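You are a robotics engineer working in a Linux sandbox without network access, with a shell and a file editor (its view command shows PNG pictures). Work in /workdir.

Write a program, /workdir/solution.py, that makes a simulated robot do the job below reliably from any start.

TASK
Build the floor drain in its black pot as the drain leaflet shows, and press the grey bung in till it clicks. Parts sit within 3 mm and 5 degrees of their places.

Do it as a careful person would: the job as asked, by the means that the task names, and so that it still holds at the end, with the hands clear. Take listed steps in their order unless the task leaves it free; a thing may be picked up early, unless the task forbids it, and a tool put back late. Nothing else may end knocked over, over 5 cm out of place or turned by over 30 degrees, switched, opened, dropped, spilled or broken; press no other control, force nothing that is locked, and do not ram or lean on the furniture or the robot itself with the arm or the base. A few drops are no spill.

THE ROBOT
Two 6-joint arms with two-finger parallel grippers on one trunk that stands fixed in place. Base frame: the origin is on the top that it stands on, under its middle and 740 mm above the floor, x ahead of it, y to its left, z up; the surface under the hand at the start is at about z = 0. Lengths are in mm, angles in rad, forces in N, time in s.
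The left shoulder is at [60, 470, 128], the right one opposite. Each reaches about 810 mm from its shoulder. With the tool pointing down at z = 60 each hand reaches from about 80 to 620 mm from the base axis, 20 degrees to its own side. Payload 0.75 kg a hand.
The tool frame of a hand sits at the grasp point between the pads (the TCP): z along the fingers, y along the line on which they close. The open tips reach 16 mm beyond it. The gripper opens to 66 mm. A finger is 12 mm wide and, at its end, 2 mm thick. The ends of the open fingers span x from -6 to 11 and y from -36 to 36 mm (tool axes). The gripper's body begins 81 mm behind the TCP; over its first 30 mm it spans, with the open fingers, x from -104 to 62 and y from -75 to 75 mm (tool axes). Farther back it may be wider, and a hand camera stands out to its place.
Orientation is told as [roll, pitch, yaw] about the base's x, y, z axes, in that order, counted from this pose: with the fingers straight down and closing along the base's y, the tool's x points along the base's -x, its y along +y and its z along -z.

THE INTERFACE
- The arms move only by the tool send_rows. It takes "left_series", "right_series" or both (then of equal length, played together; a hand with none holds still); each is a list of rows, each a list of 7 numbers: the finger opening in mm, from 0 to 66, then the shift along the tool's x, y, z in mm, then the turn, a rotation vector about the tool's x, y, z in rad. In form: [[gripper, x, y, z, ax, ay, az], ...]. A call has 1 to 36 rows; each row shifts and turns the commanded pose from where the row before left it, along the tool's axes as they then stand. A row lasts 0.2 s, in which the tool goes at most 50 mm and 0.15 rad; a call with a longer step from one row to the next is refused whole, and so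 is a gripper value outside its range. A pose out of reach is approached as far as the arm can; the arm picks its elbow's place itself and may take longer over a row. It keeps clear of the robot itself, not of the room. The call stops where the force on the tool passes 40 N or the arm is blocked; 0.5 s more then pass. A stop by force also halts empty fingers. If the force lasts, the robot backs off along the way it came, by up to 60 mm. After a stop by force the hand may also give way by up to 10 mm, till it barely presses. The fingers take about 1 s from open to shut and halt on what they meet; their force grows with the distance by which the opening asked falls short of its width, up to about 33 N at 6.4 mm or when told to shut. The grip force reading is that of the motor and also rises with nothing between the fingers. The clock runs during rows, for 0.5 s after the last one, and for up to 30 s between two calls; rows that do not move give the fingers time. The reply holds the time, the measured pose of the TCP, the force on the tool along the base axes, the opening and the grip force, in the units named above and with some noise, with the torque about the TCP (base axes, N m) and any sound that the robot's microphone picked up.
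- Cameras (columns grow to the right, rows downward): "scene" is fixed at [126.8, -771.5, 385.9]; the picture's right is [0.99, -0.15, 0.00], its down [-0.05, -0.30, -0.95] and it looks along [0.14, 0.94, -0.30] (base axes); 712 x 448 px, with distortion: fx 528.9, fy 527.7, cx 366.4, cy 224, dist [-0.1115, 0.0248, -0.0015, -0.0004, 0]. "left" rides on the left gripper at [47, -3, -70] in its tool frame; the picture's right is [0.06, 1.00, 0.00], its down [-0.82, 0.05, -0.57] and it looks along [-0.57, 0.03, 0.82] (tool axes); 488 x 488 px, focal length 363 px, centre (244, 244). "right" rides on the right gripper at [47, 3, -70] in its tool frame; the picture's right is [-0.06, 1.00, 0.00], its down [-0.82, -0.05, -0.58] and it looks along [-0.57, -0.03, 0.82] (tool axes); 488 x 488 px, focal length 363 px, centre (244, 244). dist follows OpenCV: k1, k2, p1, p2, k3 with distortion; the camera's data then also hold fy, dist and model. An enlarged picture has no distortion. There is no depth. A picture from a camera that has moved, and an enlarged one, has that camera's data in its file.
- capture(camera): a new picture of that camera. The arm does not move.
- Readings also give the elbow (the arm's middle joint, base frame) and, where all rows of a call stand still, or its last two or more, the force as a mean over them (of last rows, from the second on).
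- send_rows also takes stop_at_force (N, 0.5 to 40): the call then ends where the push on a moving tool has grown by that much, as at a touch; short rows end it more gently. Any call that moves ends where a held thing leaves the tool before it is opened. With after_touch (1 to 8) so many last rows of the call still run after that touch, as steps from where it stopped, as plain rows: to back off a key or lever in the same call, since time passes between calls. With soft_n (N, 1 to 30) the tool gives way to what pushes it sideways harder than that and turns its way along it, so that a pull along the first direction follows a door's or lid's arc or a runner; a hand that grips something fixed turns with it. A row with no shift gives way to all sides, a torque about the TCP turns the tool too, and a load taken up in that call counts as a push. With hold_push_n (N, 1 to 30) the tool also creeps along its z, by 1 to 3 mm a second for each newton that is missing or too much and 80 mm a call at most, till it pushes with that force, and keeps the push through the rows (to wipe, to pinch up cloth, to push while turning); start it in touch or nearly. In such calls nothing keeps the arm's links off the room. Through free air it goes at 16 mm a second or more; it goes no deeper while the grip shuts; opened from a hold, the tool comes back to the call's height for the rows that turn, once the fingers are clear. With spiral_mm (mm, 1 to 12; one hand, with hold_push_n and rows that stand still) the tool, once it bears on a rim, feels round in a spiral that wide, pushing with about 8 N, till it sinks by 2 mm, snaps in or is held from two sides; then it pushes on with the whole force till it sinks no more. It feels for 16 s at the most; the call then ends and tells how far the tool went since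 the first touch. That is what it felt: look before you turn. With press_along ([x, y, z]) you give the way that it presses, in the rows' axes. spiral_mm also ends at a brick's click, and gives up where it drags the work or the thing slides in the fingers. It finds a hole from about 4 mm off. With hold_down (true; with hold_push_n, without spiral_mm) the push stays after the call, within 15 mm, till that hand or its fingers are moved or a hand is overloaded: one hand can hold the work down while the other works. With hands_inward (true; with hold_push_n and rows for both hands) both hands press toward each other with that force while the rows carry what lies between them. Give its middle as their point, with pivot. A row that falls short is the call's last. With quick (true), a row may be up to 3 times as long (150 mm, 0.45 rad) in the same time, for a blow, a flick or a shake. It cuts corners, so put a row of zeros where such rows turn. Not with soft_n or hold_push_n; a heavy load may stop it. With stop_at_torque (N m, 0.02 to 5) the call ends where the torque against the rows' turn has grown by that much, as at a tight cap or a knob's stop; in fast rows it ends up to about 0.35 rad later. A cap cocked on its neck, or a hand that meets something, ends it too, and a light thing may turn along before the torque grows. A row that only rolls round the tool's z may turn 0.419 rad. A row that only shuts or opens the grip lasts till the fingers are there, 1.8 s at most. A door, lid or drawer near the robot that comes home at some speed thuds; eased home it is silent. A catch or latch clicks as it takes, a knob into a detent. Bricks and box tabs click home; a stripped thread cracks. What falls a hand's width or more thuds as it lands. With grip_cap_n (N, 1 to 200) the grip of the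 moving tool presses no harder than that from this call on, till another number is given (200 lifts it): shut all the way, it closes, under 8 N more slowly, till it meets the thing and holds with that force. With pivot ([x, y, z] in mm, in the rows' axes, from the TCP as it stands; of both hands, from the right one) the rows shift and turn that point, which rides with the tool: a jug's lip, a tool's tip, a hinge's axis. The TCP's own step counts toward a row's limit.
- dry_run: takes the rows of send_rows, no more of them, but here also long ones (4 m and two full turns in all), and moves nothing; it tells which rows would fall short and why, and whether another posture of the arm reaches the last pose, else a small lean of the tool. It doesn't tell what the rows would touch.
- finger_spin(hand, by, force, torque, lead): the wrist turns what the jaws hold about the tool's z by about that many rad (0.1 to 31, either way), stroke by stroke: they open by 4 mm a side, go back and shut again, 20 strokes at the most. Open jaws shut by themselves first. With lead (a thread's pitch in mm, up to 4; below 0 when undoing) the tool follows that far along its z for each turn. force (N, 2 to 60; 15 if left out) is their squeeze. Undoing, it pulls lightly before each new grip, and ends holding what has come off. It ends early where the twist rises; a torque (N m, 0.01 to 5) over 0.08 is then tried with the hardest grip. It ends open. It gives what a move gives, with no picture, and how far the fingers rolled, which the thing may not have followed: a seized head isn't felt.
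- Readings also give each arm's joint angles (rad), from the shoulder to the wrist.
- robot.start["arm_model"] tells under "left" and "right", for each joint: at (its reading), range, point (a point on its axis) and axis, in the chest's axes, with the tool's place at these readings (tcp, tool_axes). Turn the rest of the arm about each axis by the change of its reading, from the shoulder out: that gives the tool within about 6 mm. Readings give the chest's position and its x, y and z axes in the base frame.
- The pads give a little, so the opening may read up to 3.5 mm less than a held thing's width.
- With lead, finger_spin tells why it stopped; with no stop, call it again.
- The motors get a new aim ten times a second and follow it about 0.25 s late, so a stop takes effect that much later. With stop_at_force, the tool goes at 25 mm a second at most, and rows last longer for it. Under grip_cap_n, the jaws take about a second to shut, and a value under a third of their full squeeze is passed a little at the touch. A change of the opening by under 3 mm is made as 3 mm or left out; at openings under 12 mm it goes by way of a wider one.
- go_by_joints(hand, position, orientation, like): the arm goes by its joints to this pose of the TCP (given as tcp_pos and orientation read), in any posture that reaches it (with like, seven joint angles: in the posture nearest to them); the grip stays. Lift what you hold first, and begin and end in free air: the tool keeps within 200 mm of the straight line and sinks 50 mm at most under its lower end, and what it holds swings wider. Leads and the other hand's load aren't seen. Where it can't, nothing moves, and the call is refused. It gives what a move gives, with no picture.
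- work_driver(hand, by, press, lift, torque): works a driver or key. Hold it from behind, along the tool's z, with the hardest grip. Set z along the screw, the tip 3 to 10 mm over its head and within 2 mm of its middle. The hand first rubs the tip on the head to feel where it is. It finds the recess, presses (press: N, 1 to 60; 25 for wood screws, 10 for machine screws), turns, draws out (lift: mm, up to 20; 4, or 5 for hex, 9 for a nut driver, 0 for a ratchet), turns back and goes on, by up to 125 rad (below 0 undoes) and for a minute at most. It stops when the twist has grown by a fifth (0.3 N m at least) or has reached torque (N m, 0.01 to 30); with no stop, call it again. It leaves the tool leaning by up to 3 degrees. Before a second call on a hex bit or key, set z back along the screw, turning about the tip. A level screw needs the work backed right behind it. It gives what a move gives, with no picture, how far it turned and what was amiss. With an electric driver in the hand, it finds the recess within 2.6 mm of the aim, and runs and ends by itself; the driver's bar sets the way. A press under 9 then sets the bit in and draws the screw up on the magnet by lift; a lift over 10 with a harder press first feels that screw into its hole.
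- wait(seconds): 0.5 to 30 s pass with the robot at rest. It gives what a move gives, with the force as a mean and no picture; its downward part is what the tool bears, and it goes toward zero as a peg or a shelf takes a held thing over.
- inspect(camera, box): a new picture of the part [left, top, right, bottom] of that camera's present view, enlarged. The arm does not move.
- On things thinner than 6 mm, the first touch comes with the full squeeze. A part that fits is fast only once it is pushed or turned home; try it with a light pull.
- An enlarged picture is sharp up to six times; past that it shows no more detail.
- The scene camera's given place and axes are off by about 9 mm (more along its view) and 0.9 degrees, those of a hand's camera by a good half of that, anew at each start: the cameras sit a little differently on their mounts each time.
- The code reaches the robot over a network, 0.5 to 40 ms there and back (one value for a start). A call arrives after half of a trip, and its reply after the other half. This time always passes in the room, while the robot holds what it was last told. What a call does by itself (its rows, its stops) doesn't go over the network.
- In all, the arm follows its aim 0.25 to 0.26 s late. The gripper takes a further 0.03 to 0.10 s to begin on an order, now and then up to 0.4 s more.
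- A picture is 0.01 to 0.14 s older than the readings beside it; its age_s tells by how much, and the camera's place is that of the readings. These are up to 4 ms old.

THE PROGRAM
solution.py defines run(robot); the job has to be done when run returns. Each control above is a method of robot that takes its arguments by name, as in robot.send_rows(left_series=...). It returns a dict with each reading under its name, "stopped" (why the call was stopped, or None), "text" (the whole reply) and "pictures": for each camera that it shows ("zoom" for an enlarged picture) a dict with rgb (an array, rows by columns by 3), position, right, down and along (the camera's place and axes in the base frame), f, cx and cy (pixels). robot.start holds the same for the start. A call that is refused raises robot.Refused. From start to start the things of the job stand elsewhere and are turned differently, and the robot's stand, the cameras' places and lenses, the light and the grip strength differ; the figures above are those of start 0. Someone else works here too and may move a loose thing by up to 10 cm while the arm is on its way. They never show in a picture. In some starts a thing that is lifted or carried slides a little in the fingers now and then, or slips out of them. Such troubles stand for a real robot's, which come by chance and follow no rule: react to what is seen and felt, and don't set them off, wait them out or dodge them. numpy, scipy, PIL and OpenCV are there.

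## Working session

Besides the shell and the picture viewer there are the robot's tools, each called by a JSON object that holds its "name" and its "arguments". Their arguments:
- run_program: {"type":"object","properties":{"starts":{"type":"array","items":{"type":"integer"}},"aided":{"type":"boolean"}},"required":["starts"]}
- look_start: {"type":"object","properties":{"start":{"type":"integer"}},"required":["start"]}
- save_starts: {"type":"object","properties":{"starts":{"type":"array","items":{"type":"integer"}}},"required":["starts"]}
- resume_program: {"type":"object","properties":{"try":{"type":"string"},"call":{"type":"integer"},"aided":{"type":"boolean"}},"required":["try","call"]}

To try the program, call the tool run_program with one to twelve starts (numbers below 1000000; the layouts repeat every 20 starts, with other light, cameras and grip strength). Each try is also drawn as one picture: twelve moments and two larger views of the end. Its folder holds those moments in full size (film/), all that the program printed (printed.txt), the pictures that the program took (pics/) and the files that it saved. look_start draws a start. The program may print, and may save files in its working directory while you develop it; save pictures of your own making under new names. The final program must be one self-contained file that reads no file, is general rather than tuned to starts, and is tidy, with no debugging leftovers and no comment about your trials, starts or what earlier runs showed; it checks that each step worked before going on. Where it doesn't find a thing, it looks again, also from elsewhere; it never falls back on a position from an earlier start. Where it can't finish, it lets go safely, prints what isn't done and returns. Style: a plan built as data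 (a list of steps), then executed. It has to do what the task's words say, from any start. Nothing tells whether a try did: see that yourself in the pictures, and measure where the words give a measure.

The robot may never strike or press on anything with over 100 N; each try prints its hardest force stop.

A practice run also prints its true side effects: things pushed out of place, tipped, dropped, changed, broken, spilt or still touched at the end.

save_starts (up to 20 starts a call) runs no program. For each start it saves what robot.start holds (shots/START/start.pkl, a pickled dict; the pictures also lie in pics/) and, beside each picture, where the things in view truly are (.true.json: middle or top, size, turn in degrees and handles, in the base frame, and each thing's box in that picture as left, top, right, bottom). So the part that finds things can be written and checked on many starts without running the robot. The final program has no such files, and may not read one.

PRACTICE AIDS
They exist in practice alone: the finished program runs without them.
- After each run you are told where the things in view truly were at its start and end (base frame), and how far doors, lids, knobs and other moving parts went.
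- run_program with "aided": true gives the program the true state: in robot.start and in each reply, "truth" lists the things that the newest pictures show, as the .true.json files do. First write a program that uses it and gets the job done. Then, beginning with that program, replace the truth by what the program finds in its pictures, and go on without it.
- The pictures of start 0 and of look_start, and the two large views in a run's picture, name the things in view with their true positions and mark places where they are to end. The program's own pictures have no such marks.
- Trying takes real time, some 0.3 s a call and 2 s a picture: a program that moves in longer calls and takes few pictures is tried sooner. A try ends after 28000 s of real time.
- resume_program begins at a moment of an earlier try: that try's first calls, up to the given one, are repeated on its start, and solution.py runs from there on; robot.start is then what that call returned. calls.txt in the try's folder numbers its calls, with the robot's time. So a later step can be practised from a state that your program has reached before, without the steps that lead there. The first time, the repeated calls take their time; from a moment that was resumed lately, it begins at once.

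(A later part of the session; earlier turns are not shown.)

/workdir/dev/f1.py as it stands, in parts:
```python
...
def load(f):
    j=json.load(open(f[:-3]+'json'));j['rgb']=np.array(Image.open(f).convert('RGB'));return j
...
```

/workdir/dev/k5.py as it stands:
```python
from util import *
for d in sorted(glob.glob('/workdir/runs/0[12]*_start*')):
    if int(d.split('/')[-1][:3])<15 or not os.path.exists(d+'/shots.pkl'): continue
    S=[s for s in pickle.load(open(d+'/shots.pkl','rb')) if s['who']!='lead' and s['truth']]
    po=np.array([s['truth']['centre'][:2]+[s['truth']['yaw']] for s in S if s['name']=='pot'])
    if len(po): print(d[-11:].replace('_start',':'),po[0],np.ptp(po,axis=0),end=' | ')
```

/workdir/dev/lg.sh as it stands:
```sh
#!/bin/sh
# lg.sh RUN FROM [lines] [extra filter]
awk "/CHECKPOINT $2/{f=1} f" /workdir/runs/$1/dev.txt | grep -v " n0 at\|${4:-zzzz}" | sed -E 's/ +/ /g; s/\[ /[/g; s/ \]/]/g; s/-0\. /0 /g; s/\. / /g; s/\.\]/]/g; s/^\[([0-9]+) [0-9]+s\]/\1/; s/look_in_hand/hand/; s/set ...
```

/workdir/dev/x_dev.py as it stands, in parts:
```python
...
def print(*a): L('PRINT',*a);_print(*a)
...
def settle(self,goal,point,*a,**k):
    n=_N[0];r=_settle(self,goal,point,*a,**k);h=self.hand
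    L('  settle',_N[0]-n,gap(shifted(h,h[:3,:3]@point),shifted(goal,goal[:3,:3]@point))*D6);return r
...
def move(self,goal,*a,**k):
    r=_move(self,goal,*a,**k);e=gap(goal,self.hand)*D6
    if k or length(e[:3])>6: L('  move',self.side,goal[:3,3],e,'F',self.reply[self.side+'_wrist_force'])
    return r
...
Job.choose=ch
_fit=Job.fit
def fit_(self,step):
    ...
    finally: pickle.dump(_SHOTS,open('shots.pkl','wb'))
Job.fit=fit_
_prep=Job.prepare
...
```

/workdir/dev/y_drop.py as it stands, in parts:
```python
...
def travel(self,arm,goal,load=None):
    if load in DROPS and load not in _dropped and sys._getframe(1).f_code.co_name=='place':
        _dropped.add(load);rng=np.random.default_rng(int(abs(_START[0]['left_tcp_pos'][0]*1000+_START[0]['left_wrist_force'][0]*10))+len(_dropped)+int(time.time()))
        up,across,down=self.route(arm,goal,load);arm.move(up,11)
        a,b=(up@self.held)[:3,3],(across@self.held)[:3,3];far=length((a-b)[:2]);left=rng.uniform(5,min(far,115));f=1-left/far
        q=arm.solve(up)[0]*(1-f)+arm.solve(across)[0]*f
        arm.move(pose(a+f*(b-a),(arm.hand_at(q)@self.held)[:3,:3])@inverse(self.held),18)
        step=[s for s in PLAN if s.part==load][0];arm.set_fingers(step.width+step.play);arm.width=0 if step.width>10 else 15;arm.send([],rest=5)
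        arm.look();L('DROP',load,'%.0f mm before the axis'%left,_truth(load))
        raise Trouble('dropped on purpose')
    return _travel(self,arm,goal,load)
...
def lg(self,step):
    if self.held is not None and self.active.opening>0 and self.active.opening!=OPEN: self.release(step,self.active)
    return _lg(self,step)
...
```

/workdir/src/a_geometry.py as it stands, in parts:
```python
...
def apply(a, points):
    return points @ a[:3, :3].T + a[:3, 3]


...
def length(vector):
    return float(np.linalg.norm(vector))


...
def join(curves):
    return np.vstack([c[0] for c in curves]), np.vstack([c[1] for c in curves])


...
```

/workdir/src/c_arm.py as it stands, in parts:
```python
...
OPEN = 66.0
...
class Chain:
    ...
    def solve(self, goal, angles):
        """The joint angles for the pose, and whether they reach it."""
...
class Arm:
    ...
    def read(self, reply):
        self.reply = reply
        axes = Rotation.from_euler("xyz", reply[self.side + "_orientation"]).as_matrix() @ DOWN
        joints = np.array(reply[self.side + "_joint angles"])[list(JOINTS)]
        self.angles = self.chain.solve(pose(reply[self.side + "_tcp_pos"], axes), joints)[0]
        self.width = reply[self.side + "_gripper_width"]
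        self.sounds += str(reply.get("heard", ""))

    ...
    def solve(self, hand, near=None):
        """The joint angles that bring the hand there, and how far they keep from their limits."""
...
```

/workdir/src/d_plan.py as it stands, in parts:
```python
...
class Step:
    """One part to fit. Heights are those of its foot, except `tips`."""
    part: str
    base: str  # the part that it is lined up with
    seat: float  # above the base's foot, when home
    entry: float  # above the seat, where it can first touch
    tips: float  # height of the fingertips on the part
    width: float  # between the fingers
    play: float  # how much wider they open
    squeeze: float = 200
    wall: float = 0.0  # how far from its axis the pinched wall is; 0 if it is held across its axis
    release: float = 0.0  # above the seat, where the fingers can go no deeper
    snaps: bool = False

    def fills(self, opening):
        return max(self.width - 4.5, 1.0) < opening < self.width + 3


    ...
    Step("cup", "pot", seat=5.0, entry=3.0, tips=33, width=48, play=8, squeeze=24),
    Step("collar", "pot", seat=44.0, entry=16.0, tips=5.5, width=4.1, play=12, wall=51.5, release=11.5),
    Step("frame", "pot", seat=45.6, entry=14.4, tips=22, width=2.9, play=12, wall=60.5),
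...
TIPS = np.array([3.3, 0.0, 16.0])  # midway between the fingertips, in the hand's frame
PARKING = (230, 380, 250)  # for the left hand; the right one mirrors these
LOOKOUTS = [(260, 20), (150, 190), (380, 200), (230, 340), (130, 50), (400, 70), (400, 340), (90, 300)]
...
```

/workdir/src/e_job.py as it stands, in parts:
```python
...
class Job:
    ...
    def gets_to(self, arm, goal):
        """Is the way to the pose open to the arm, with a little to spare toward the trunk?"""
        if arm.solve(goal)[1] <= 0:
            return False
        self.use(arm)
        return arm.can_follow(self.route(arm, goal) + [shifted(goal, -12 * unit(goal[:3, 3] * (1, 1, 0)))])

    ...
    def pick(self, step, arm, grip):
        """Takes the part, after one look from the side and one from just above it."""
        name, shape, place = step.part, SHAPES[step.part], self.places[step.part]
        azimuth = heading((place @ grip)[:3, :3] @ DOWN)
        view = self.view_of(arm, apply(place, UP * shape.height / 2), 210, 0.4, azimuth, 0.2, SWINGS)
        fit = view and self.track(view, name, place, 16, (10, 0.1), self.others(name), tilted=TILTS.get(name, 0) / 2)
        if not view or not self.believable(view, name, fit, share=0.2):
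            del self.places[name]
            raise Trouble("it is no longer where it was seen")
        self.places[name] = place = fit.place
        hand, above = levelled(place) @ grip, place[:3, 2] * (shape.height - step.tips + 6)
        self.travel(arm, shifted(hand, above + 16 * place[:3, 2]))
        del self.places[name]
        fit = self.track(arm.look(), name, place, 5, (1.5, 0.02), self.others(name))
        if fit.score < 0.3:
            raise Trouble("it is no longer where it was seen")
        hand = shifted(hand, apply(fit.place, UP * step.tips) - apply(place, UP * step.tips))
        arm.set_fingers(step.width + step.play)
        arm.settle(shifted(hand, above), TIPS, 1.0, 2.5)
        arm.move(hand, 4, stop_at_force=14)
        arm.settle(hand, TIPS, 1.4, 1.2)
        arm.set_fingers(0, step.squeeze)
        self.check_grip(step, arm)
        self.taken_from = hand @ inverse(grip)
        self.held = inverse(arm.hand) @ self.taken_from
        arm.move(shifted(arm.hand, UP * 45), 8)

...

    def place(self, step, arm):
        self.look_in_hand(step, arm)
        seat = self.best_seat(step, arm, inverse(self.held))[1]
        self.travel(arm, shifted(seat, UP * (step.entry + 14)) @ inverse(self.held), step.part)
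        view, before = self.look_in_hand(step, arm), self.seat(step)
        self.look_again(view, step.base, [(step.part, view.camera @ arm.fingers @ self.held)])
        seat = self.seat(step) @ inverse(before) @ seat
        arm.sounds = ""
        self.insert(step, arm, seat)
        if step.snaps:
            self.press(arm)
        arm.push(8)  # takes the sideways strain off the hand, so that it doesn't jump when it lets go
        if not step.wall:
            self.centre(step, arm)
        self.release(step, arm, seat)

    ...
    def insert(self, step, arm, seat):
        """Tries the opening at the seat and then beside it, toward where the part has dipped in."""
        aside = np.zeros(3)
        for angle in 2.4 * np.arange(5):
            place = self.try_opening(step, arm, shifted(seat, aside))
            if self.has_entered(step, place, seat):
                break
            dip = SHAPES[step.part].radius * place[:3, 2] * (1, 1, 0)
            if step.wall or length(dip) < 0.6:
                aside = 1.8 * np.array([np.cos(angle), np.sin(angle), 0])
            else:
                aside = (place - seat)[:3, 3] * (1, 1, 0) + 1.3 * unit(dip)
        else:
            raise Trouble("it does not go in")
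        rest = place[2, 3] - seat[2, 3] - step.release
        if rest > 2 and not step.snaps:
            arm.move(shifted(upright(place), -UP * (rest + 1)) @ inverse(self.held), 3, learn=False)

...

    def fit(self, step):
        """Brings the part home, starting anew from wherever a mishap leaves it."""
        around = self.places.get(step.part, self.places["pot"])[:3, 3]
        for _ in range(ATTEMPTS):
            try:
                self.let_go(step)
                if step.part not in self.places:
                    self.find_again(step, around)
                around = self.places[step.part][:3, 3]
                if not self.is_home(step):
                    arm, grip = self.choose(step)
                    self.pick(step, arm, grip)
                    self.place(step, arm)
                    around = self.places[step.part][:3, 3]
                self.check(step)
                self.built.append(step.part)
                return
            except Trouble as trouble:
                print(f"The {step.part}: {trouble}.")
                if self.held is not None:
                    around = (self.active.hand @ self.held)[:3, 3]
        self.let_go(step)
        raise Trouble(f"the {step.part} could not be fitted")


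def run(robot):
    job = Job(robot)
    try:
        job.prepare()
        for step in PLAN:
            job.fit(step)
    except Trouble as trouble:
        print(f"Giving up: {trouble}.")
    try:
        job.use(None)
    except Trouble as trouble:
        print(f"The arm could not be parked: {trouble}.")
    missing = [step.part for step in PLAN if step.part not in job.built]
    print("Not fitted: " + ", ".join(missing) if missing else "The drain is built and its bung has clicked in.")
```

```bash
cd /workdir/dev; sed -i "s/and s\['truth'\]\]/and s.get('truth')]/" k5.py; python k5.py | sed -E 's/ +/ /g; s/\. / /g; s/\.\]/]/g'; echo; python - <<'E'
import json,glob
for k in range(20):
    t=json.load(open(glob.glob('/workdir/shots/%d/pics/*scene.true.json'%k)[0]))
    t=t if isinstance(t,list) else t.get('things',t)
    print(k,' '.join('%s(%d,%d)'%(x['name'].split()[-1][:5],*x['centre'][:2]) for x in t if 'centre' in x))
E
```

```text
016:11 [329 0 -90] [0 0 0] | 016:12 [279 50 -90] [0 0 0] | 016:13 [229 0 -90] [0 0 0] | /016:3 [229 0 -90] [0 0 0] | /016:4 [329 50 -90] [0 0 0] | /016:5 [279 50 -90] [0 0 0] | /016:6 [279 50 -90] [0 0 0] | /016:9 [229 0 -90] [0 0 0] | 017:14 [329 0 -90] [0 0 0] | 017:15 [329 0 -90] [0 0 0] | 017:16 [329 0 -90] [0 0 0] | 017:17 [279 50 -90] [0 0 0] | 017:18 [279 50 -90] [0 0 0] | 017:19 [329 0 -90] [0 0 0] | 017:27 [279 50 -90] [0 0 0] | 017:31 [329 0 -90] [0 0 0] | 019:14 [329 0 -90] [0 0 0] | 019:17 [279 50 -90] [0 0 0] | 019:19 [329 0 -90] [0 0 0] | 019:28 [229 0 -90] [0 0 0] | 019:30 [279 50 -90] [0 0 0] | 019:43 [229 0 -90] [0 0 0] | 021:20 [329 0 -90] [0 0 0] | 021:21 [329 0 -90] [0 0 0] | 021:22 [329 -50 -90] [0 0 0] | 021:23 [229 0 -90] [0 0 0] | 021:24 [329 50 -90] [0 0 0] | 021:25 [279 50 -90] [0 0 0] | 021:26 [279 50 -90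] [0 0 0] | 021:29 [229 0 -90] [0 0 0] | 022:29 [229 0 -90] [0 0 0] | 023:32 [279 50 -90] [0 0 0] | 023:33 [229 0 -90] [0 0 0] | 023:34 [329 0 -90] [0 0 0] | 023:35 [329 0 -90] [0 0 0] | 023:36 [329 0 -90] [0 0 0] | 023:37 [279 50 -90] [0 0 0] | 
0 cup(303,187) colla(194,256) frame(420,200) tube(255,-135) baske(245,-260) grate(415,-145) bung(317,-263) pot(329,0) board(340,0) leafl(610,0) cloth(409,-483)
1 cup(203,155) colla(212,272) frame(420,200) tube(255,-135) baske(245,-260) grate(388,-159) bung(197,11) pot(329,0) board(340,0) leafl(617,-3)
2 cup(203,30) colla(198,167) frame(384,140) tube(255,-185) baske(245,-310) grate(415,-195) bung(483,-327) pot(329,-50) board(340,-50) leafl(619,18) cloth(409,-533)
3 cup(99,118) colla(90,258) frame(320,200) tube(155,-135) baske(145,-260) grate(280,-161) bung(304,-280) leafl(510,0) pot(229,0) board(240,0) cloth(309,-483)
4 cup(193,151) colla(222,314) frame(420,250) tube(255,-85) baske(245,-210) grate(415,-95) bung(334,-235) pot(329,50) board(340,50) cloth(409,-433) leafl(618,-13)
5 cup(137,118) colla(159,257) frame(370,250) tube(205,-85) baske(195,-210) grate(365,-95) bung(368,-227) pot(279,50) board(290,50) leafl(565,44) cloth(359,-433)
6 cup(223,229) colla(232,355) frame(370,250) tube(205,-85) baske(195,-210) grate(365,-95) bung(309,-238) pot(279,50) board(290,50) leafl(560,50) cloth(359,-433)
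7 cup(155,116) colla(108,286) frame(321,212) tube(205,-85) baske(195,-210) grate(365,-95) bung(367,-231) pot(279,50) board(290,50) leafl(560,50) cloth(359,-433)
8 cup(84,138) colla(78,266) frame(258,143) tube(155,-135) baske(145,-260) grate(315,-145) bung(288,-254) pot(229,0) board(240,0) leafl(510,0) cloth(309,-483)
9 cup(201,207) colla(169,321) frame(320,200) tube(155,-135) baske(145,-260) grate(315,-145) bung(364,-289) leafl(510,0) pot(229,0) board(240,0) cloth(309,-483)
10 cup(118,78) colla(227,394) frame(288,215) tube(205,-85) baske(195,-210) grate(365,-95) bung(411,-224) pot(279,50) board(290,50) leafl(566,53) cloth(359,-433)
11 cup(164,-36) colla(209,192) frame(420,200) tube(255,-135) baske(245,-260) grate(415,-145) bung(439,-271) pot(329,0) board(340,0) leafl(610,0) cloth(409,-483)
12 cup(156,114) colla(164,250) frame(358,209) tube(205,-85) baske(195,-210) grate(356,-133) bung(235,-300) pot(279,50) board(290,50) leafl(560,50) cloth(359,-433)
13 cup(124,171) colla(166,315) frame(320,200) tube(155,-135) baske(145,-260) grate(315,-145) bung(232,-277) leafl(510,-18) pot(229,0) board(240,0) cloth(309,-483)
14 cup(205,-44) colla(265,306) frame(420,200) tube(255,-135) baske(245,-260) grate(415,-145) bung(393,-299) pot(329,0) board(340,0) cloth(409,-483) leafl(610,0)
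15 cup(198,82) colla(167,260) frame(420,200) tube(255,-135) baske(245,-260) grate(415,-145) bung(425,-262) pot(329,0) board(340,0) leafl(613,11) cloth(409,-483)
16 cup(201,-22) colla(269,309) frame(420,200) tube(255,-135) baske(245,-260) grate(415,-145) bung(424,-267) pot(329,0) board(340,0) leafl(614,-5) cloth(409,-483)
17 cup(160,106) colla(150,288) frame(330,230) tube(205,-85) baske(195,-210) grate(365,-95) bung(271,-198) pot(279,50) board(290,50) leafl(560,50) cloth(359,-433)
18 cup(117,193) colla(210,295) frame(370,250) tube(205,-85) baske(195,-210) grate(365,-95) bung(312,-248) pot(279,50) board(290,50) leafl(564,28) cloth(359,-433)
19 cup(209,17) frame(420,200) tube(255,-135) baske(245,-260) grate(369,-189) bung(230,-327) pot(329,0) board(340,0) leafl(610,0) cloth(409,-483)
```

```bash
cd /workdir; python - <<'E'
def sub(p,*pairs):
    s=open(p).read()
    for a,b in pairs:
        assert a in s,(p,a)
        s=s.replace(a,b)
    open(p,'w').write(s)
sub('src/d_plan.py',
 ("    release: float = 0.0  # above the seat, where the fingers can go no deeper","    short: float = 0.0  # above the seat, where the fingers can go no deeper"),
 ("release=11.5","short=11.5"),
 ("PARKING = (230","WRIST = np.array([0.0, 0.0, -200.0])  # likewise; straight moves lock up where it is over the shoulder\nPARKING = (230"))
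sub('src/e_job.py',
 ("step.release","step.short"),
 ("        if arm.solve(goal)[1] <= 0:\n            return False","        if arm.solve(goal)[1] <= 0 or length((apply(goal, WRIST) - arm.shoulder)[:2]) < 115:\n            return False"),
 ("""        arm.move(hand, 4, stop_at_force=14)
        arm.settle(hand, TIPS, 1.4, 1.2)
""","""        try:
            arm.move(hand, 4, stop_at_force=14)
            arm.settle(hand, TIPS, 1.4, 1.2)
        except Trouble:
            if length((hand - arm.hand)[:3, 3]) > 4.5:  # any nearer, and the tips have merely touched down
                raise
"""),
 ("    def place(self, step, arm):\n","    def put_in(self, step, arm):\n        \"\"\"Carries the held part to its seat, works it in and lets it go.\"\"\"\n"),
 ("self.place(step, arm)","self.put_in(step, arm)"),
 ("    def fit(self, step):","    def install(self, step):"),
 ("job.fit(step)","job.install(step)"))
sub('dev/x_dev.py',("_fit=Job.fit","_fit=Job.install"),("Job.fit=fit_","Job.install=fit_"))
sub('dev/y_drop.py',("=='place'","=='put_in'"),("if self.held is not None and self.active.opening>0 and self.active.opening!=OPEN:","if self.held is not None and self.active.opening>0:"))
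E
./mk.sh dev/x_dev.py; awk 'length>120{print FILENAME": "FNR}' src/*.py; python -m pyflakes src/a_geometry.py 2>&1 | head -3
```

```text
1426 solution.py
python3.13: No module named pyflakes
```

{"name": "run_program", "arguments": {"starts": [32,38,39,40,41,42,44,45,46,47,48,49], "aided": true}}

```text
start 32: the program ran to its end; ended at 557 s after 368 calls; force stops 0; side effects: none; picture: runs/024_start32/film.png
truly, at the start (base frame, mm): trap cup middle [156.0, 114.0, 33.0], turned 85.0 degrees; rubber collar middle [164.0, 250.0, 18.0], turned 66.0 degrees; square frame middle [358.0, 209.0, 28.0], turned -85.0 degrees; dip tube middle [205.0, -85.0, 40.0], turned -90.0 degrees; hair basket middle [195.0, -210.0, 19.0], turned -90.0 degrees; steel grate middle [356.0, -133.0, 26.0], turned -23.0 degrees; hose bung middle [235.0, -300.0, 15.0], turned -16.0 degrees; drain pot middle [279.0, 50.0, 40.0], turned -90.0 degrees; drain board middle [290.0, 50.0, 13.0], turned -90.0 degrees; drain leaflet middle [560.0, 50.0, 133.0], turned -90.0 degrees; microfibre cloth middle [359.0, -433.0, 20.0], its own corners [[332.0, -333.0, 3.0], [339.0, -473.0, 2.0], [327.0, -526.0, 27.0], [450.0, -321.0, 2.0]], 31% lying open
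truly, at the end (base frame, mm): trap cup middle [260.0, 51.0, 38.0], turned 105.0 degrees; square frame middle [260.0, 50.0, 74.0], turned -90.0 degrees; dip tube middle [259.0, 51.0, 57.0], turned -90.0 degrees; hair basket middle [260.0, 50.0, 76.0], turned -69.0 degrees; steel grate middle [261.0, 50.0, 96.0], turned 0.0 degrees; hose bung middle [261.0, 50.0, 109.0], turned 10.0 degrees; microfibre cloth middle [359.0, -433.0, 20.0], its own corners [[332.0, -333.0, 3.0], [339.0, -473.0, 2.0], [327.0, -526.0, 27.0], [450.0, -321.0, 2.0]], 31% lying open; drain pot middle [279.0, 50.0, 40.0], turned -90.0 degrees; drain board middle [290.0, 50.0, 13.0], turned -90.0 degrees
The drain is built and its bung has clicked in.

start 38: the program ran to its end; ended at 644 s after 424 calls; force stops 0; side effects: none; picture: runs/024_start38/film.png
truly, at the start (base frame, mm): trap cup middle [117.0, 193.0, 29.0], turned 97.0 degrees; rubber collar middle [210.0, 295.0, 18.0], turned -90.0 degrees; square frame middle [370.0, 250.0, 28.0], turned -90.0 degrees; dip tube middle [205.0, -85.0, 40.0], turned -90.0 degrees; hair basket middle [195.0, -210.0, 19.0], turned -90.0 degrees; steel grate middle [365.0, -95.0, 26.0], turned -90.0 degrees; hose bung middle [312.0, -248.0, 25.0], turned 43.0 degrees; drain pot middle [279.0, 50.0, 40.0], turned -90.0 degrees; drain board middle [290.0, 50.0, 13.0], turned -90.0 degrees; drain leaflet middle [564.0, 28.0, 133.0], turned -89.0 degrees; microfibre cloth middle [359.0, -433.0, 20.0], its own corners [[332.0, -333.0, 3.0], [339.0, -473.0, 2.0], [327.0, -526.0, 27.0], [450.0, -321.0, 2.0]], 31% lying open
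truly, at the end (base frame, mm): trap cup middle [260.0, 52.0, 38.0], turned 135.0 degrees; square frame middle [260.0, 52.0, 74.0], turned -90.0 degrees; dip tube middle [260.0, 53.0, 57.0], turned -88.0 degrees; hair basket middle [260.0, 52.0, 76.0], turned -91.0 degrees; steel grate middle [259.0, 53.0, 96.0], turned -90.0 degrees; hose bung middle [259.0, 53.0, 109.0], turned 145.0 degrees; microfibre cloth middle [359.0, -433.0, 20.0], its own corners [[332.0, -333.0, 3.0], [339.0, -473.0, 2.0], [327.0, -526.0, 27.0], [450.0, -321.0, 2.0]], 31% lying open; drain pot middle [279.0, 50.0, 40.0], turned -90.0 degrees; drain board middle [290.0, 50.0, 13.0], turned -90.0 degrees
The cup: it is no longer where it was seen.
The cup: it is no longer where it was seen.
The cup: it is no longer where it was seen.
The frame: it is no longer where it was seen.
The drain is built and its bung has clicked in.

start 39: the program ran to its end; ended at 560 s after 372 calls; force stops 0; side effects: none; picture: runs/024_start39/film.png
truly, at the start (base frame, mm): trap cup middle [209.0, 17.0, 33.0], turned -151.0 degrees; rubber collar middle [161.0, 242.0, 15.0], turned 145.0 degrees; square frame middle [420.0, 200.0, 28.0], turned -90.0 degrees; dip tube middle [255.0, -135.0, 40.0], turned -90.0 degrees; hair basket middle [245.0, -260.0, 19.0], turned -90.0 degrees; steel grate middle [369.0, -189.0, 24.0], turned 91.0 degrees; hose bung middle [230.0, -327.0, 25.0], turned -66.0 degrees; drain pot middle [329.0, 0.0, 40.0], turned -90.0 degrees; drain board middle [340.0, 0.0, 13.0], turned -90.0 degrees; drain leaflet middle [610.0, 0.0, 133.0], turned -90.0 degrees; microfibre cloth middle [409.0, -483.0, 20.0], its own corners [[382.0, -383.0,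 3.0], [389.0, -523.0, 2.0], [377.0, -576.0, 27.0], [500.0, -371.0, 2.0]], 31% lying open
truly, at the end (base frame, mm): trap cup middle [310.0, 0.0, 38.0], turned -171.0 degrees; square frame middle [310.0, 1.0, 74.0], turned -179.0 degrees; dip tube middle [310.0, 1.0, 57.0], turned -77.0 degrees; steel grate middle [310.0, 2.0, 96.0], turned 91.0 degrees; hose bung middle [310.0, 2.0, 109.0], turned -44.0 degrees; microfibre cloth middle [409.0, -483.0, 20.0], its own corners [[382.0, -383.0, 3.0], [389.0, -523.0, 2.0], [377.0, -576.0, 27.0], [500.0, -371.0, 2.0]], 31% lying open; drain pot middle [329.0, 0.0, 40.0], turned -90.0 degrees
The drain is built and its bung has clicked in.

start 40: the program ran to its end; ended at 568 s after 374 calls; force stops 0; side effects: none; picture: runs/024_start40/film.png
truly, at the start (base frame, mm): trap cup middle [303.0, 187.0, 33.0], turned -16.0 degrees; rubber collar middle [194.0, 256.0, 18.0], turned 12.0 degrees; square frame middle [420.0, 200.0, 28.0], turned -90.0 degrees; dip tube middle [255.0, -135.0, 40.0], turned -90.0 degrees; hair basket middle [245.0, -260.0, 19.0], turned -90.0 degrees; steel grate middle [415.0, -145.0, 26.0], turned -90.0 degrees; hose bung middle [317.0, -263.0, 25.0], turned 27.0 degrees; drain pot middle [329.0, 0.0, 40.0], turned -90.0 degrees; drain board middle [340.0, 0.0, 13.0], turned -90.0 degrees; drain leaflet middle [610.0, 0.0, 133.0], turned -90.0 degrees; microfibre cloth middle [409.0, -483.0, 20.0], its own corners [[382.0, -383.0, 3.0], [389.0, -523.0, 2.0], [377.0, -576.0, 27.0], [500.0, -371.0, 2.0]], 31% lying open
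truly, at the end (base frame, mm): trap cup middle [310.0, 0.0, 38.0], turned -17.0 degrees; square frame middle [310.0, 0.0, 74.0], turned -89.0 degrees; dip tube middle [312.0, 0.0, 57.0], turned -67.0 degrees; hair basket middle [311.0, 1.0, 76.0], turned -67.0 degrees; steel grate middle [311.0, 0.0, 96.0], turned 1.0 degrees; hose bung middle [311.0, 0.0, 109.0], turned 58.0 degrees; microfibre cloth middle [409.0, -483.0, 20.0], its own corners [[382.0, -383.0, 3.0], [389.0, -523.0, 2.0], [377.0, -576.0, 27.0], [500.0, -371.0, 2.0]], 31% lying open; drain pot middle [329.0, 0.0, 40.0], turned -90.0 degrees
The drain is built and its bung has clicked in.

start 41: the program ran to its end; ended at 787 s after 387 calls; force stops 0; side effects: none; picture: runs/024_start41/film.png
truly, at the start (base frame, mm): trap cup middle [203.0, 155.0, 33.0], turned 146.0 degrees; rubber collar middle [212.0, 272.0, 18.0], turned -100.0 degrees; square frame middle [420.0, 200.0, 28.0], turned -90.0 degrees; dip tube middle [255.0, -135.0, 40.0], turned -90.0 degrees; hair basket middle [245.0, -260.0, 19.0], turned -90.0 degrees; steel grate middle [388.0, -159.0, 26.0], turned -99.0 degrees; hose bung middle [197.0, 11.0, 25.0], turned -61.0 degrees; drain pot middle [329.0, 0.0, 40.0], turned -90.0 degrees; drain board middle [340.0, 0.0, 13.0], turned -90.0 degrees; drain leaflet middle [617.0, -3.0, 133.0], turned -90.0 degrees; microfibre cloth middle [409.0, -483.0, 20.0], its own corners [[382.0, -383.0, 3.0], [389.0, -523.0, 2.0], [377.0, -576.0, 27.0], [500.0, -371.0, 2.0]], 31% lying open
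truly, at the end (base frame, mm): square frame middle [309.0, 0.0, 74.0], turned 179.0 degrees; dip tube middle [309.0, 1.0, 57.0], turned -80.0 degrees; steel grate middle [319.0, -15.0, 100.0], turned -92.0 degrees; hose bung middle [197.0, 11.0, 25.0], turned -62.0 degrees; microfibre cloth middle [409.0, -483.0, 20.0], its own corners [[382.0, -383.0, 3.0], [389.0, -523.0, 2.0], [377.0, -576.0, 27.0], [500.0, -371.0, 2.0]], 31% lying open; drain pot middle [329.0, 0.0, 40.0], turned -90.0 degrees
The grate: stopped in row 16 (right hand): the held thing left the tool; the commanded pose is now the measured one.
The grate: it is no longer where it was seen.
The grate: it is out of reach.
The grate: it is out of reach.
The grate: it is out of reach.
The grate: it is out of reach.
The grate: it is out of reach.
Giving up: the grate could not be fitted.
Not fitted: grate, bung

start 42: the program ran to its end; ended at 567 s after 364 calls; force stops 0; side effects: none; picture: runs/024_start42/film.png
truly, at the start (base frame, mm): trap cup middle [203.0, 30.0, 33.0], turned 120.0 degrees; rubber collar middle [198.0, 167.0, 18.0], turned -34.0 degrees; square frame middle [384.0, 140.0, 28.0], turned -61.0 degrees; dip tube middle [255.0, -185.0, 40.0], turned -90.0 degrees; hair basket middle [245.0, -310.0, 19.0], turned -90.0 degrees; steel grate middle [415.0, -195.0, 26.0], turned -90.0 degrees; hose bung middle [483.0, -327.0, 25.0], turned -145.0 degrees; drain pot middle [329.0, -50.0, 40.0], turned -90.0 degrees; drain board middle [340.0, -50.0, 13.0], turned -90.0 degrees; drain leaflet middle [619.0, 18.0, 133.0], turned -90.0 degrees; microfibre cloth middle [409.0, -533.0, 20.0], its own corners [[382.0, -433.0, 3.0], [389.0, -573.0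, 2.0], [377.0, -626.0, 27.0], [501.0, -421.0, 2.0]], 31% lying open
truly, at the end (base frame, mm): trap cup middle [310.0, -50.0, 38.0], turned 98.0 degrees; square frame middle [309.0, -50.0, 74.0], turned 1.0 degrees; dip tube middle [309.0, -51.0, 57.0], turned -79.0 degrees; steel grate middle [308.0, -50.0, 96.0], turned 1.0 degrees; hose bung middle [308.0, -50.0, 109.0], turned -90.0 degrees; microfibre cloth middle [409.0, -533.0, 20.0], its own corners [[382.0, -433.0, 3.0], [389.0, -573.0, 2.0], [377.0, -626.0, 27.0], [501.0, -421.0, 2.0]], 31% lying open; drain pot middle [329.0, -50.0, 40.0], turned -90.0 degrees; drain board middle [340.0, -50.0, 13.0], turned -90.0 degrees
The drain is built and its bung has clicked in.

start 44: the program ran to its end; ended at 1321 s after 852 calls; force stops 1, the hardest at 40 N; side effects: none; picture: runs/024_start44/film.png
truly, at the start (base frame, mm): trap cup middle [193.0, 151.0, 33.0], turned 26.0 degrees; rubber collar middle [222.0, 314.0, 18.0], turned -95.0 degrees; square frame middle [420.0, 250.0, 28.0], turned -90.0 degrees; dip tube middle [255.0, -85.0, 40.0], turned -90.0 degrees; hair basket middle [245.0, -210.0, 19.0], turned -90.0 degrees; steel grate middle [415.0, -95.0, 26.0], turned -90.0 degrees; hose bung middle [334.0, -235.0, 25.0], turned 87.0 degrees; drain pot middle [329.0, 50.0, 40.0], turned -90.0 degrees; drain board middle [340.0, 50.0, 13.0], turned -90.0 degrees; drain leaflet middle [618.0, -13.0, 133.0], turned -91.0 degrees; microfibre cloth middle [409.0, -433.0, 20.0], its own corners [[382.0, -333.0, 3.0], [389.0, -473.0, 2.0], [377.0, -526.0, 27.0], [500.0, -321.0, 2.0]], 31% lying open
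truly, at the end (base frame, mm): trap cup middle [310.0, 53.0, 38.0], turned 24.0 degrees; square frame middle [309.0, 51.0, 74.0], turned -178.0 degrees; dip tube middle [310.0, 52.0, 57.0], turned -78.0 degrees; hair basket middle [310.0, 52.0, 76.0], turned -79.0 degrees; steel grate middle [424.0, -86.0, 26.0], turned -85.0 degrees; hose bung middle [332.0, -234.0, 25.0], turned 87.0 degrees; microfibre cloth middle [409.0, -433.0, 20.0], its own corners [[382.0, -333.0, 3.0], [389.0, -473.0, 2.0], [377.0, -526.0, 27.0], [500.0, -321.0, 2.0]], 31% lying open; drain pot middle [329.0, 52.0, 40.0], turned -91.0 degrees; drain board middle [339.0, 51.0, 13.0], turned -90.0 degrees
The grate: it does not go in.
The grate: stopped in row 4 (right hand): the force on the tool passed its limit at 40 N (the readings are from after the stop); the commanded pose is now the measured one.
The grate: it does not go in.
The grate: it does not go in.
The grate: it does not go in.
The grate: it does not go in.
The grate: it does not go in.
Giving up: the grate could not be fitted.
Not fitted: grate, bung

start 45: the program ran to its end; ended at 634 s after 409 calls; force stops 0; side effects: none; picture: runs/024_start45/film.png
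truly, at the start (base frame, mm): trap cup middle [137.0, 118.0, 33.0], turned -177.0 degrees; rubber collar middle [159.0, 257.0, 18.0], turned -158.0 degrees; square frame middle [370.0, 250.0, 28.0], turned -90.0 degrees; dip tube middle [205.0, -85.0, 40.0], turned -90.0 degrees; hair basket middle [195.0, -210.0, 19.0], turned -90.0 degrees; steel grate middle [365.0, -95.0, 26.0], turned -90.0 degrees; hose bung middle [368.0, -227.0, 25.0], turned 46.0 degrees; drain pot middle [279.0, 50.0, 40.0], turned -90.0 degrees; drain board middle [290.0, 50.0, 13.0], turned -90.0 degrees; drain leaflet middle [565.0, 44.0, 133.0], turned -89.0 degrees; microfibre cloth middle [359.0, -433.0, 20.0], its own corners [[332.0, -333.0, 3.0], [339.0, -473.0, 2.0], [327.0, -526.0, 27.0], [450.0, -321.0, 2.0]], 31% lying open
truly, at the end (base frame, mm): trap cup middle [260.0, 51.0, 38.0], turned -160.0 degrees; square frame middle [260.0, 51.0, 74.0], turned -178.0 degrees; dip tube middle [260.0, 51.0, 57.0], turned 26.0 degrees; hair basket middle [260.0, 51.0, 76.0], turned -37.0 degrees; steel grate middle [260.0, 51.0, 96.0], turned -88.0 degrees; hose bung middle [260.0, 51.0, 109.0], turned 132.0 degrees; microfibre cloth middle [359.0, -433.0, 20.0], its own corners [[332.0, -333.0, 3.0], [339.0, -473.0, 2.0], [327.0, -526.0, 27.0], [450.0, -321.0, 2.0]], 31% lying open; drain pot middle [279.0, 50.0, 40.0], turned -90.0 degrees; drain board middle [290.0, 50.0, 13.0], turned -90.0 degrees
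The tube: stopped in row 11 (right hand): the held thing left the tool; the commanded pose is now the measured one.
The drain is built and its bung has clicked in.

start 46: the program ran to its end; ended at 544 s after 360 calls; force stops 0; side effects: none; picture: runs/024_start46/film.png
truly, at the start (base frame, mm): trap cup middle [223.0, 229.0, 33.0], turned -124.0 degrees; rubber collar middle [232.0, 355.0, 18.0], turned 9.0 degrees; square frame middle [370.0, 250.0, 28.0], turned -90.0 degrees; dip tube middle [205.0, -85.0, 40.0], turned -90.0 degrees; hair basket middle [195.0, -210.0, 19.0], turned -90.0 degrees; steel grate middle [365.0, -95.0, 26.0], turned -90.0 degrees; hose bung middle [309.0, -238.0, 25.0], turned 175.0 degrees; drain pot middle [279.0, 50.0, 40.0], turned -90.0 degrees; drain board middle [290.0, 50.0, 13.0], turned -90.0 degrees; drain leaflet middle [560.0, 50.0, 133.0], turned -90.0 degrees; microfibre cloth middle [359.0, -433.0, 20.0], its own corners [[332.0, -333.0, 3.0], [339.0, -473.0, 2.0], [327.0, -526.0, 27.0], [450.0, -321.0, 2.0]], 31% lying open
truly, at the end (base frame, mm): trap cup middle [260.0, 50.0, 38.0], turned -124.0 degrees; square frame middle [259.0, 51.0, 74.0], turned -180.0 degrees; dip tube middle [260.0, 50.0, 57.0], turned -80.0 degrees; hair basket middle [260.0, 51.0, 76.0], turned -58.0 degrees; steel grate middle [260.0, 50.0, 96.0], turned -90.0 degrees; hose bung middle [260.0, 50.0, 109.0], turned -126.0 degrees; microfibre cloth middle [359.0, -433.0, 20.0], its own corners [[332.0, -333.0, 3.0], [339.0, -473.0, 2.0], [327.0, -526.0, 27.0], [450.0, -321.0, 2.0]], 31% lying open; drain pot middle [279.0, 50.0, 40.0], turned -90.0 degrees; drain board middle [290.0, 50.0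, 13.0], turned -90.0 degrees
The drain is built and its bung has clicked in.

start 47: the program ran to its end; ended at 611 s after 415 calls; force stops 0; side effects: none; picture: runs/024_start47/film.png
truly, at the start (base frame, mm): trap cup middle [155.0, 116.0, 33.0], turned -46.0 degrees; rubber collar middle [108.0, 286.0, 15.0], turned -95.0 degrees; square frame middle [321.0, 212.0, 28.0], turned 88.0 degrees; dip tube middle [205.0, -85.0, 40.0], turned -90.0 degrees; hair basket middle [195.0, -210.0, 19.0], turned -90.0 degrees; steel grate middle [365.0, -95.0, 26.0], turned -90.0 degrees; hose bung middle [367.0, -231.0, 25.0], turned 77.0 degrees; drain pot middle [279.0, 50.0, 40.0], turned -90.0 degrees; drain board middle [290.0, 50.0, 13.0], turned -90.0 degrees; drain leaflet middle [560.0, 50.0, 133.0], turned -90.0 degrees; microfibre cloth middle [359.0, -433.0, 20.0], its own corners [[332.0, -333.0, 3.0], [339.0, -473.0, 2.0], [327.0, -526.0, 27.0], [450.0, -321.0, 2.0]], 31% lying open
truly, at the end (base frame, mm): trap cup middle [259.0, 50.0, 38.0], turned -26.0 degrees; square frame middle [259.0, 50.0, 74.0], turned 0.0 degrees; dip tube middle [260.0, 50.0, 57.0], turned -89.0 degrees; steel grate middle [260.0, 50.0, 96.0], turned -90.0 degrees; hose bung middle [260.0, 50.0, 109.0], turned 93.0 degrees; microfibre cloth middle [359.0, -433.0, 20.0], its own corners [[332.0, -333.0, 3.0], [339.0, -473.0, 2.0], [327.0, -526.0, 27.0], [450.0, -321.0, 2.0]], 31% lying open; drain pot middle [279.0, 50.0, 40.0], turned -90.0 degrees; drain board middle [290.0, 50.0, 13.0], turned -90.0 degrees
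The frame: it is no longer where it was seen.
The tube: stopped in row 10 (right hand): the held thing left the tool; the commanded pose is now the measured one.
The drain is built and its bung has clicked in.

start 48: the program ran to its end; ended at 515 s after 342 calls; force stops 0; side effects: none; picture: runs/024_start48/film.png
truly, at the start (base frame, mm): trap cup middle [84.0, 138.0, 33.0], turned 13.0 degrees; rubber collar middle [78.0, 266.0, 17.0], turned -17.0 degrees; square frame middle [258.0, 143.0, 28.0], turned -6.0 degrees; dip tube middle [155.0, -135.0, 40.0], turned -90.0 degrees; hair basket middle [145.0, -260.0, 19.0], turned -90.0 degrees; steel grate middle [315.0, -145.0, 26.0], turned -90.0 degrees; hose bung middle [288.0, -254.0, 25.0], turned -84.0 degrees; drain leaflet middle [510.0, 0.0, 133.0], turned -90.0 degrees; drain pot middle [229.0, 0.0, 40.0], turned -90.0 degrees; drain board middle [240.0, 0.0, 13.0], turned -90.0 degrees; microfibre cloth middle [309.0, -483.0, 20.0], its own corners [[282.0, -383.0, 3.0], [289.0, -523.0, 2.0], [277.0, -576.0, 27.0], [400.0, -371.0, 2.0]], 31% lying open
truly, at the end (base frame, mm): trap cup middle [210.0, 1.0, 38.0], turned 14.0 degrees; square frame middle [210.0, 1.0, 74.0], turned 1.0 degrees; dip tube middle [210.0, 0.0, 57.0], turned -78.0 degrees; hair basket middle [210.0, 1.0, 76.0], turned -79.0 degrees; steel grate middle [209.0, 0.0, 96.0], turned -89.0 degrees; hose bung middle [209.0, 0.0, 109.0], turned -60.0 degrees; microfibre cloth middle [309.0, -483.0, 20.0], its own corners [[282.0, -383.0, 3.0], [289.0, -523.0, 2.0], [277.0, -576.0, 27.0], [400.0, -371.0, 2.0]], 31% lying open; drain pot middle [229.0, 0.0, 40.0], turned -90.0 degrees
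The drain is built and its bung has clicked in.

start 49: the program ran to its end; ended at 573 s after 377 calls; force stops 0; side effects: none; picture: runs/024_start49/film.png
truly, at the start (base frame, mm): trap cup middle [201.0, 207.0, 33.0], turned -64.0 degrees; rubber collar middle [169.0, 321.0, 18.0], turned 73.0 degrees; square frame middle [320.0, 200.0, 28.0], turned -90.0 degrees; dip tube middle [155.0, -135.0, 40.0], turned -90.0 degrees; hair basket middle [145.0, -260.0, 19.0], turned -90.0 degrees; steel grate middle [315.0, -145.0, 26.0], turned -90.0 degrees; hose bung middle [364.0, -289.0, 25.0], turned 40.0 degrees; drain pot middle [229.0, 0.0, 40.0], turned -90.0 degrees; drain board middle [240.0, 0.0, 13.0], turned -90.0 degrees; drain leaflet middle [510.0, 0.0, 133.0], turned -90.0 degrees; microfibre cloth middle [309.0, -483.0, 20.0], its own corners [[282.0, -383.0, 3.0], [289.0, -523.0, 2.0], [277.0, -576.0, 27.0], [400.0, -371.0, 2.0]], 31% lying open
truly, at the end (base frame, mm): trap cup middle [211.0, 0.0, 38.0], turned -84.0 degrees; square frame middle [210.0, 0.0, 74.0], turned -90.0 degrees; dip tube middle [211.0, 0.0, 57.0], turned -110.0 degrees; hair basket middle [210.0, 0.0, 76.0], turned -89.0 degrees; steel grate middle [210.0, 0.0, 96.0], turned -90.0 degrees; hose bung middle [210.0, 0.0, 109.0], turned 81.0 degrees; microfibre cloth middle [309.0, -483.0, 20.0], its own corners [[282.0, -383.0, 3.0], [289.0, -523.0, 2.0], [277.0, -576.0, 27.0], [400.0, -371.0, 2.0]], 31% lying open; drain pot middle [229.0, 0.0, 40.0], turned -90.0 degrees
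The frame: it is no longer where it was seen.
The drain is built and its bung has clicked in.
```

```bash
cd /workdir; sh dev/lg.sh 024_start44 grate 62 'cand'
```

```text
281 CHECKPOINT grate real 769
283 STEP grate right lean 0.15
286 see pick grate 0.69 n882 at [417.4 -97.6 17.9] tilt 0.3 yaw 0.3 moved [0.3 -0.8 0.3 -0.5 0.1 1] T[415, -95, 26] f18.0 y-90.0 t0
289 see pick grate 0.72 n676 at [417.9 -96.9 18.4] tilt 0.4 yaw 0.4 moved [0.4 0.6 0.5 -0.1 -0.1 0.1] T[415, -95, 26] f18.0 y-90.0 t0
290 fing (60,) w 60.0 moved [-0.5 0.1 -2.2 -0.2 0.2 -0.1] F [-1.7, -1.6, 0.1]
292 settle 2 [-0.1 0.4 -1.3 0.1 -0.3 0]
293 move right [417.8 -96.1 41.9] [-0.2 0.2 0.5 0 0 -0.2] F [1.7, 1.2, 2.3]
293 settle 0 [0.3 -0.2 -0.5 0 0 0.2]
294 fing (0, 200) w 47.6 moved [0 0.1 -0.9 0 0 0.2] F [0.9, -0.6, 7.5]
296 see hand grate 0.77 n530 at [415.9 -98.4 58.3] tilt 0.9 yaw 0.5 moved [-0.3 0.1 -0.2 -0.3 0.2 0.1] T[413, -96, 66] f57.0 y-90.0 t1
300 see hand grate 0.76 n529 at [311.7 49.6 104.6] tilt 0.1 yaw 0.3 moved [0 0 0 0 0.1 0.1] T[308, 52, 112] f103.0 y-90.0 t0
301 settle 0 [0.1 -0.5 0.4 -0.3 0 0]
302 sink 7.6 w 47.6 moved [-0.3 -0.3 -0.2 -0.1 0.1 -0.1] F [-5.8, -11.7, 1.6]
303 see hand grate 0.77 n529 at [311.6 49.9 92.6] tilt 0.3 yaw 0.1 moved [-0.1 -0.2 0.2 -0.6 0.3 0] T[308, 52, 100] f91.0 y-90.0 t0
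303 entered False entry 4.2 [-0.5 0 6.8 -0.4 0.3 -0.1]
304 rub (array([0.4, 0]), 1.5) w 47.6 moved [0.9 1.4 0.2 0.4 -0.4 -0] F [1.8, 2.8, 7.2]
305 see hand grate 0.77 n524 at [312.7 51.3 92.6] tilt 0.3 yaw 0.2 moved [0 -0.1 0.1 -0.4 0.3 0.1] T[309, 53, 100] f92.0 y-90.0 t0
305 entered False entry 4.2 [0.5 1.4 7.1 -0.4 0.2 -0.1]
306 rub (array([-0.3, -1]), 2.2) w 47.7 moved [-0.8 -1.9 -1.1 -0.7 0.4 0.3] F [-2.0, -4.9, 3.1]
307 see hand grate 0.77 n523 at [311.9 49.1 91.8] tilt 1.0 yaw 0.6 moved [-0.1 0.1 0.3 0.6 0.5 0.1] T[309, 51, 99] f90.0 y-90.0 t1
307 entered False entry 4.2 [-0.5 -0.6 6.3 -0.4 1 0.3]
308 rub (array([0.4, 0.4]), 3.0) w 47.7 moved [1.1 0.5 -0.8 0.2 -0.2 -0] F [-1.3, -4.0, 2.8]
309 see hand grate 0.77 n522 at [312.6 49.9 91.3] tilt 1.3 yaw 0.5 moved [-0.1 -0.1 0.2 -0.2 0.4 0] T[310, 52, 99] f89.0 y-90.0 t1
310 move right [313.3 50.6 127.9] [-0.5 -0.8 -0.5 -0.1 0.1 -0] F [-5.8, -10.0, -4.9]
311 settle 0 [0.5 -0.2 0.4 0.1 -0.3 -0]
312 sink 7.6 w 47.7 moved [-0.3 0.4 -1.8 0.3 -0.2 -0] F [2.4, 2.5, 11.6]
313 see hand grate 0.75 n528 at [313.7 51 90.9] tilt 1.6 yaw 0.7 moved [0 0.2 0 1.4 0.1 0.4] T[310, 53, 98] f88.0 y-90.0 t2
313 entered False entry 4.2 [-0.7 1 5 1.6 0.2 0.4]
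314 rub (array([0.5, -0.7]), 1.5) w 47.7 moved [0.2 0.3 0 -0.1 -0.1 -0] F [-2.2, -3.4, 3.7]
315 see hand grate 0.75 n528 at [313.9 51.3 91] tilt 1.6 yaw 0.7 moved [0 0 0.1 0.1 0.1 0.1] T[311, 53, 98] f88.0 y-90.0 t2
315 entered False entry 4.2 [-0.5 1.2 5.1 1.6 0.1 0.5]
316 rub (array([0.3, -0.9]), 2.2) w 47.7 moved [1 -1.4 -1.7 -0.5 -0.1 -0.1] F [0.1, -1.5, 5.2]
317 see hand grate 0.72 n521 at [314.6 49.9 89] tilt 0.3 yaw 0.5 moved [0 -0.2 -0.1 -1.4 -0.1 -0.1] T[311, 52, 96] f88.0 y-90.0 t0
317 entered False entry 4.2 [0.6 -0.5 3.4 -0.3 -0.1 0.3]
318 rub (array([-0.4, 0.3]), 3.0) w 47.7 moved [-0.1 0.1 -0.1 0.1 0.1 -0] F [-0.5, -1.6, 4.6]
319 see hand grate 0.73 n520 at [314.4 50 88.7] tilt 0.3 yaw 0.5 moved [0 0 0 -0.2 0 -0] T[311, 52, 96] f88.0 y-90.0 t0
320 move right [314.4 50.5 125.4] [0 -0.3 2.3 0 0 0.1] F [-5.5, -10.3, -5.4]
321 settle 0 [-0.3 -0.2 -0.3 -0.1 0.1 0.1]
322 sink 8.3 w 47.7 moved [0.1 0.1 -0.3 0.4 0.2 0] F [2.6, 3.8, 10.3]
323 see hand grate 0.77 n520 at [311.2 51.4 93.1] tilt 0.4 yaw -0.0 moved [0 -0.2 -0.1 -0.9 -0.2 -0.2] T[308, 54, 100] f92.0 y-90.0 t0
323 entered False entry 4.2 [0.4 0.3 7.2 -0.4 -0.1 -0.2]
324 rub (array([-0.3, -0.2]), 1.5) w 47.7 moved [-0.4 0.9 -0.1 0.1 0 0] F [-1.5, -3.1, 4.7]
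325 see hand grate 0.76 n519 at [310.8 52.3 92.7] tilt 0.3 yaw 0.1 moved [0 0 -0.1 -0.1 0.1 0] T[308, 54, 100] f92.0 y-90.0 t0
325 entered False entry 4.2 [-0.1 1.2 7 -0.4 0 -0.2]
326 rub (array([0 , -0.8]), 2.2) w 47.7 moved [-0.6 -1.4 0.1 -0.4 0 -0.2] F [-2.9, -4.8, 2.4]
327 see hand grate 0.76 n519 at [310.4 51 92.6] tilt 0.3 yaw 0.1 moved [0 0.1 0 0.4 0 0.2] T[307, 53, 100] f92.0 y-90.0 t0
327 entered False entry 4.2 [-0.7 -0.2 7.2 -0.4 0 -0.2]
328 rub (array([0.5, 0.2]), 3.0) w 47.7 moved [0.1 0.8 0 0.2 -0.1 -0.4] F [-3.4, -7.1, 2.7]
329 see hand grate 0.76 n521 at [310.5 52.2 92.7] tilt 0.3 yaw -0.2 moved [0 0 -0.1 -0.2 0.2 0.2] T[307, 54, 100] f92.0 y-91.0 t0
330 move right [310.3 52.2 129.4] [-0.1 -0.9 -3.2 -0.3 0.1 -0.1] F [-2.9, -8.2, -5.1]
331 settle 0 [-0.2 0.4 -0.7 -0.1 -0.1 0]
332 sink 8.7 w 47.7 moved [0.3 0.1 -0.6 0.4 0.1 0.1] F [-2.0, -4.0, 6.9]
333 see hand grate 0.78 n519 at [312.9 48 92.9] tilt 0.3 yaw 0.2 moved [0 -0.2 0 -0.9 -0.2 -0.2] T[310, 50, 100] f92.0 y-90.0 t0
333 entered False entry 4.2 [0.5 -0.3 7.2 -0.4 0 -0.1]
334 rub (array([-0.3, 0.2]), 1.5) w 47.7 moved [0.2 0.3 -0.2 -0.1 0 -0] F [2.3, 2.1, 12.8]
335 see hand grate 0.76 n520 at [313 48.2 92.7] tilt 0.3 yaw 0.2 moved [0 0 0 0 0 0.1] T[310, 50, 100] f92.0 y-90.0 t0
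335 entered False entry 4.2 [0.7 0 7 -0.5 0 0]
336 rub (array([-0.5, 0]), 2.2) w 47.7 moved [0.6 -0.2 -4 0 0.2 -0.1] F [4.1, 5.8, 6.7]
337 see hand grate 0.71 n521 at [313.5 48.4 89] tilt 0.3 yaw 0.5 moved [0.1 0.1 0.1 0.1 -0.3 0.3] T[310, 50, 96] f88.0 y-90.0 t0
337 entered False entry 4.2 [1.3 -0.2 3.1 -0.4 -0.1 0.3]
338 rub (array([-0.9, 0.1]), 3.0) w 47.7 moved [-0.4 0.2 0.1 -0.1 0 0.2] F [-0.8, -2.6, 3.4]
339 see hand grate 0.70 n524 at [313.2 48.6 89.3] tilt 0.5 yaw 0.9 moved [0 0.1 0.1 0.1 -0.2 0.2] T[310, 51, 96] f88.0 y-89.0 t0
```

```bash
cd /workdir; sh dev/lg.sh 024_start41 grate 34 'cand\|settle'
```

```text
280 CHECKPOINT grate real 762
282 STEP grate right lean 0.00
285 see pick grate 0.79 n884 at [387.7 -158.7 18.5] tilt 0.1 yaw -9.8 moved [-0.9 0 0.4 -0.3 0 -0.1] T[388, -159, 26] f18.0 y-99.0 t0
288 see pick grate 0.80 n705 at [388.1 -158.9 18.8] tilt 0.1 yaw -9.8 moved [0.3 -0.2 0.3 0 0 -0] T[388, -159, 26] f18.0 y-99.0 t0
289 fing (60,) w 60.0 moved [-0.4 -0.5 -1.6 0 0 -0] F [0.1, -0.4, 1.7]
293 move right [388.6 -155.6 41.3] [0.1 -0.2 -0.3 0 -0.1 -0.1] F [0.7, 0.6, 1.7]
294 fing (0, 200) w 47.6 moved [0.1 0.2 -0.2 0 0 -0] F [-0.6, -1.3, 6.0]
296 see hand grate 0.85 n546 at [386.9 -160.1 58.7] tilt 0.7 yaw -10.0 moved [0.1 -0.4 0.2 0.1 -0.1 -0.1] T[387, -160, 66] f57.0 y-100.0 t1
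298 text stopped in row 16 (right hand): the held thing left the tool; the commanded pose is now the measured one 
298 PRINT The grate: stopped in row 16 (right hand): the held thing left the tool; the commanded pose is now the measured one.
300 fing (60,) w 59.8 moved [0 -0.1 -0.1 0 0 -0] F [0.0, 1.5, -0.5]
301 move right [309.2 5.2 142.6] [0.6 0 -2.6 -0.4 0.1 0.1] F [-4.9, -11.7, -3.1]
302 fing (66.0,) w 65.8 moved [-0.1 0.5 -0.2 0.1 0.1 -0] F [-1.6, -2.3, 0.3]
315 see confirm grate 0.08 n769 at [434.4 65.7 115.4] tilt 51.2 yaw 12.8 moved [16.7 3.5 11.1 5.2 0 0.9] T[319, -15, 100] f92.0 y-92.0 t0
318 see confirm grate 0.70 n489 at [319.9 53.8 93.8] tilt 58.8 yaw 1.4 moved [-9.2 11.4 4 -2.7 -5.1 -1.8] T[319, -15, 100] f92.0 y-92.0 t0
321 STEP grate left lean 0.45
325 see pick grate 0.21 n645 at [320 53.8 93.5] tilt 59.0 yaw 1.3 moved [0.1 0 -0.2 -0.2 0.7 -0.1] T[319, -15, 100] f92.0 y-92.0 t0
325 PRINT The grate: it is no longer where it was seen.
338 see confirm grate 0.89 n620 at [454.7 2.7 99.4] tilt 53.7 yaw -2.7 moved [18.7 -4.2 -5.2 6 5.4 4.9] T[319, -15, 100] f92.0 y-92.0 t0
338 PRINT The grate: it is out of reach.
350 see confirm grate 0.93 n643 at [505.7 8.5 29.4] tilt 55.8 yaw 1.3 moved [5.2 0.6 -7.1 0 0.5 0.1] T[319, -15, 100] f92.0 y-92.0 t0
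350 PRINT The grate: it is out of reach.
362 see confirm grate 0.87 n621 at [481.4 -13.3 50.8] tilt 53.3 yaw -7.0 moved [-7.5 -5.6 -18.3 4 -8.6 2.4] T[319, -15, 100] f92.0 y-92.0 t0
362 PRINT The grate: it is out of reach.
374 see confirm grate 0.87 n651 at [471.9 3 72.2] tilt 52.1 yaw 16.0 moved [-9.1 13.6 -3 2.3 -6.7 1.5] T[319, -15, 100] f92.0 y-92.0 t0
374 PRINT The grate: it is out of reach.
386 see confirm grate 0.83 n398 at [480.8 -8.3 55.9] tilt 52.0 yaw -29.0 moved [-5.3 3.6 -5.9 4.9 -5.8 3.5] T[319, -15, 100] f92.0 y-92.0 t0
386 PRINT The grate: it is out of reach.
386 PRINT Giving up: the grate could not be fitted.
387 PRINT Not fitted: grate, bung
387 real 1261 s
```

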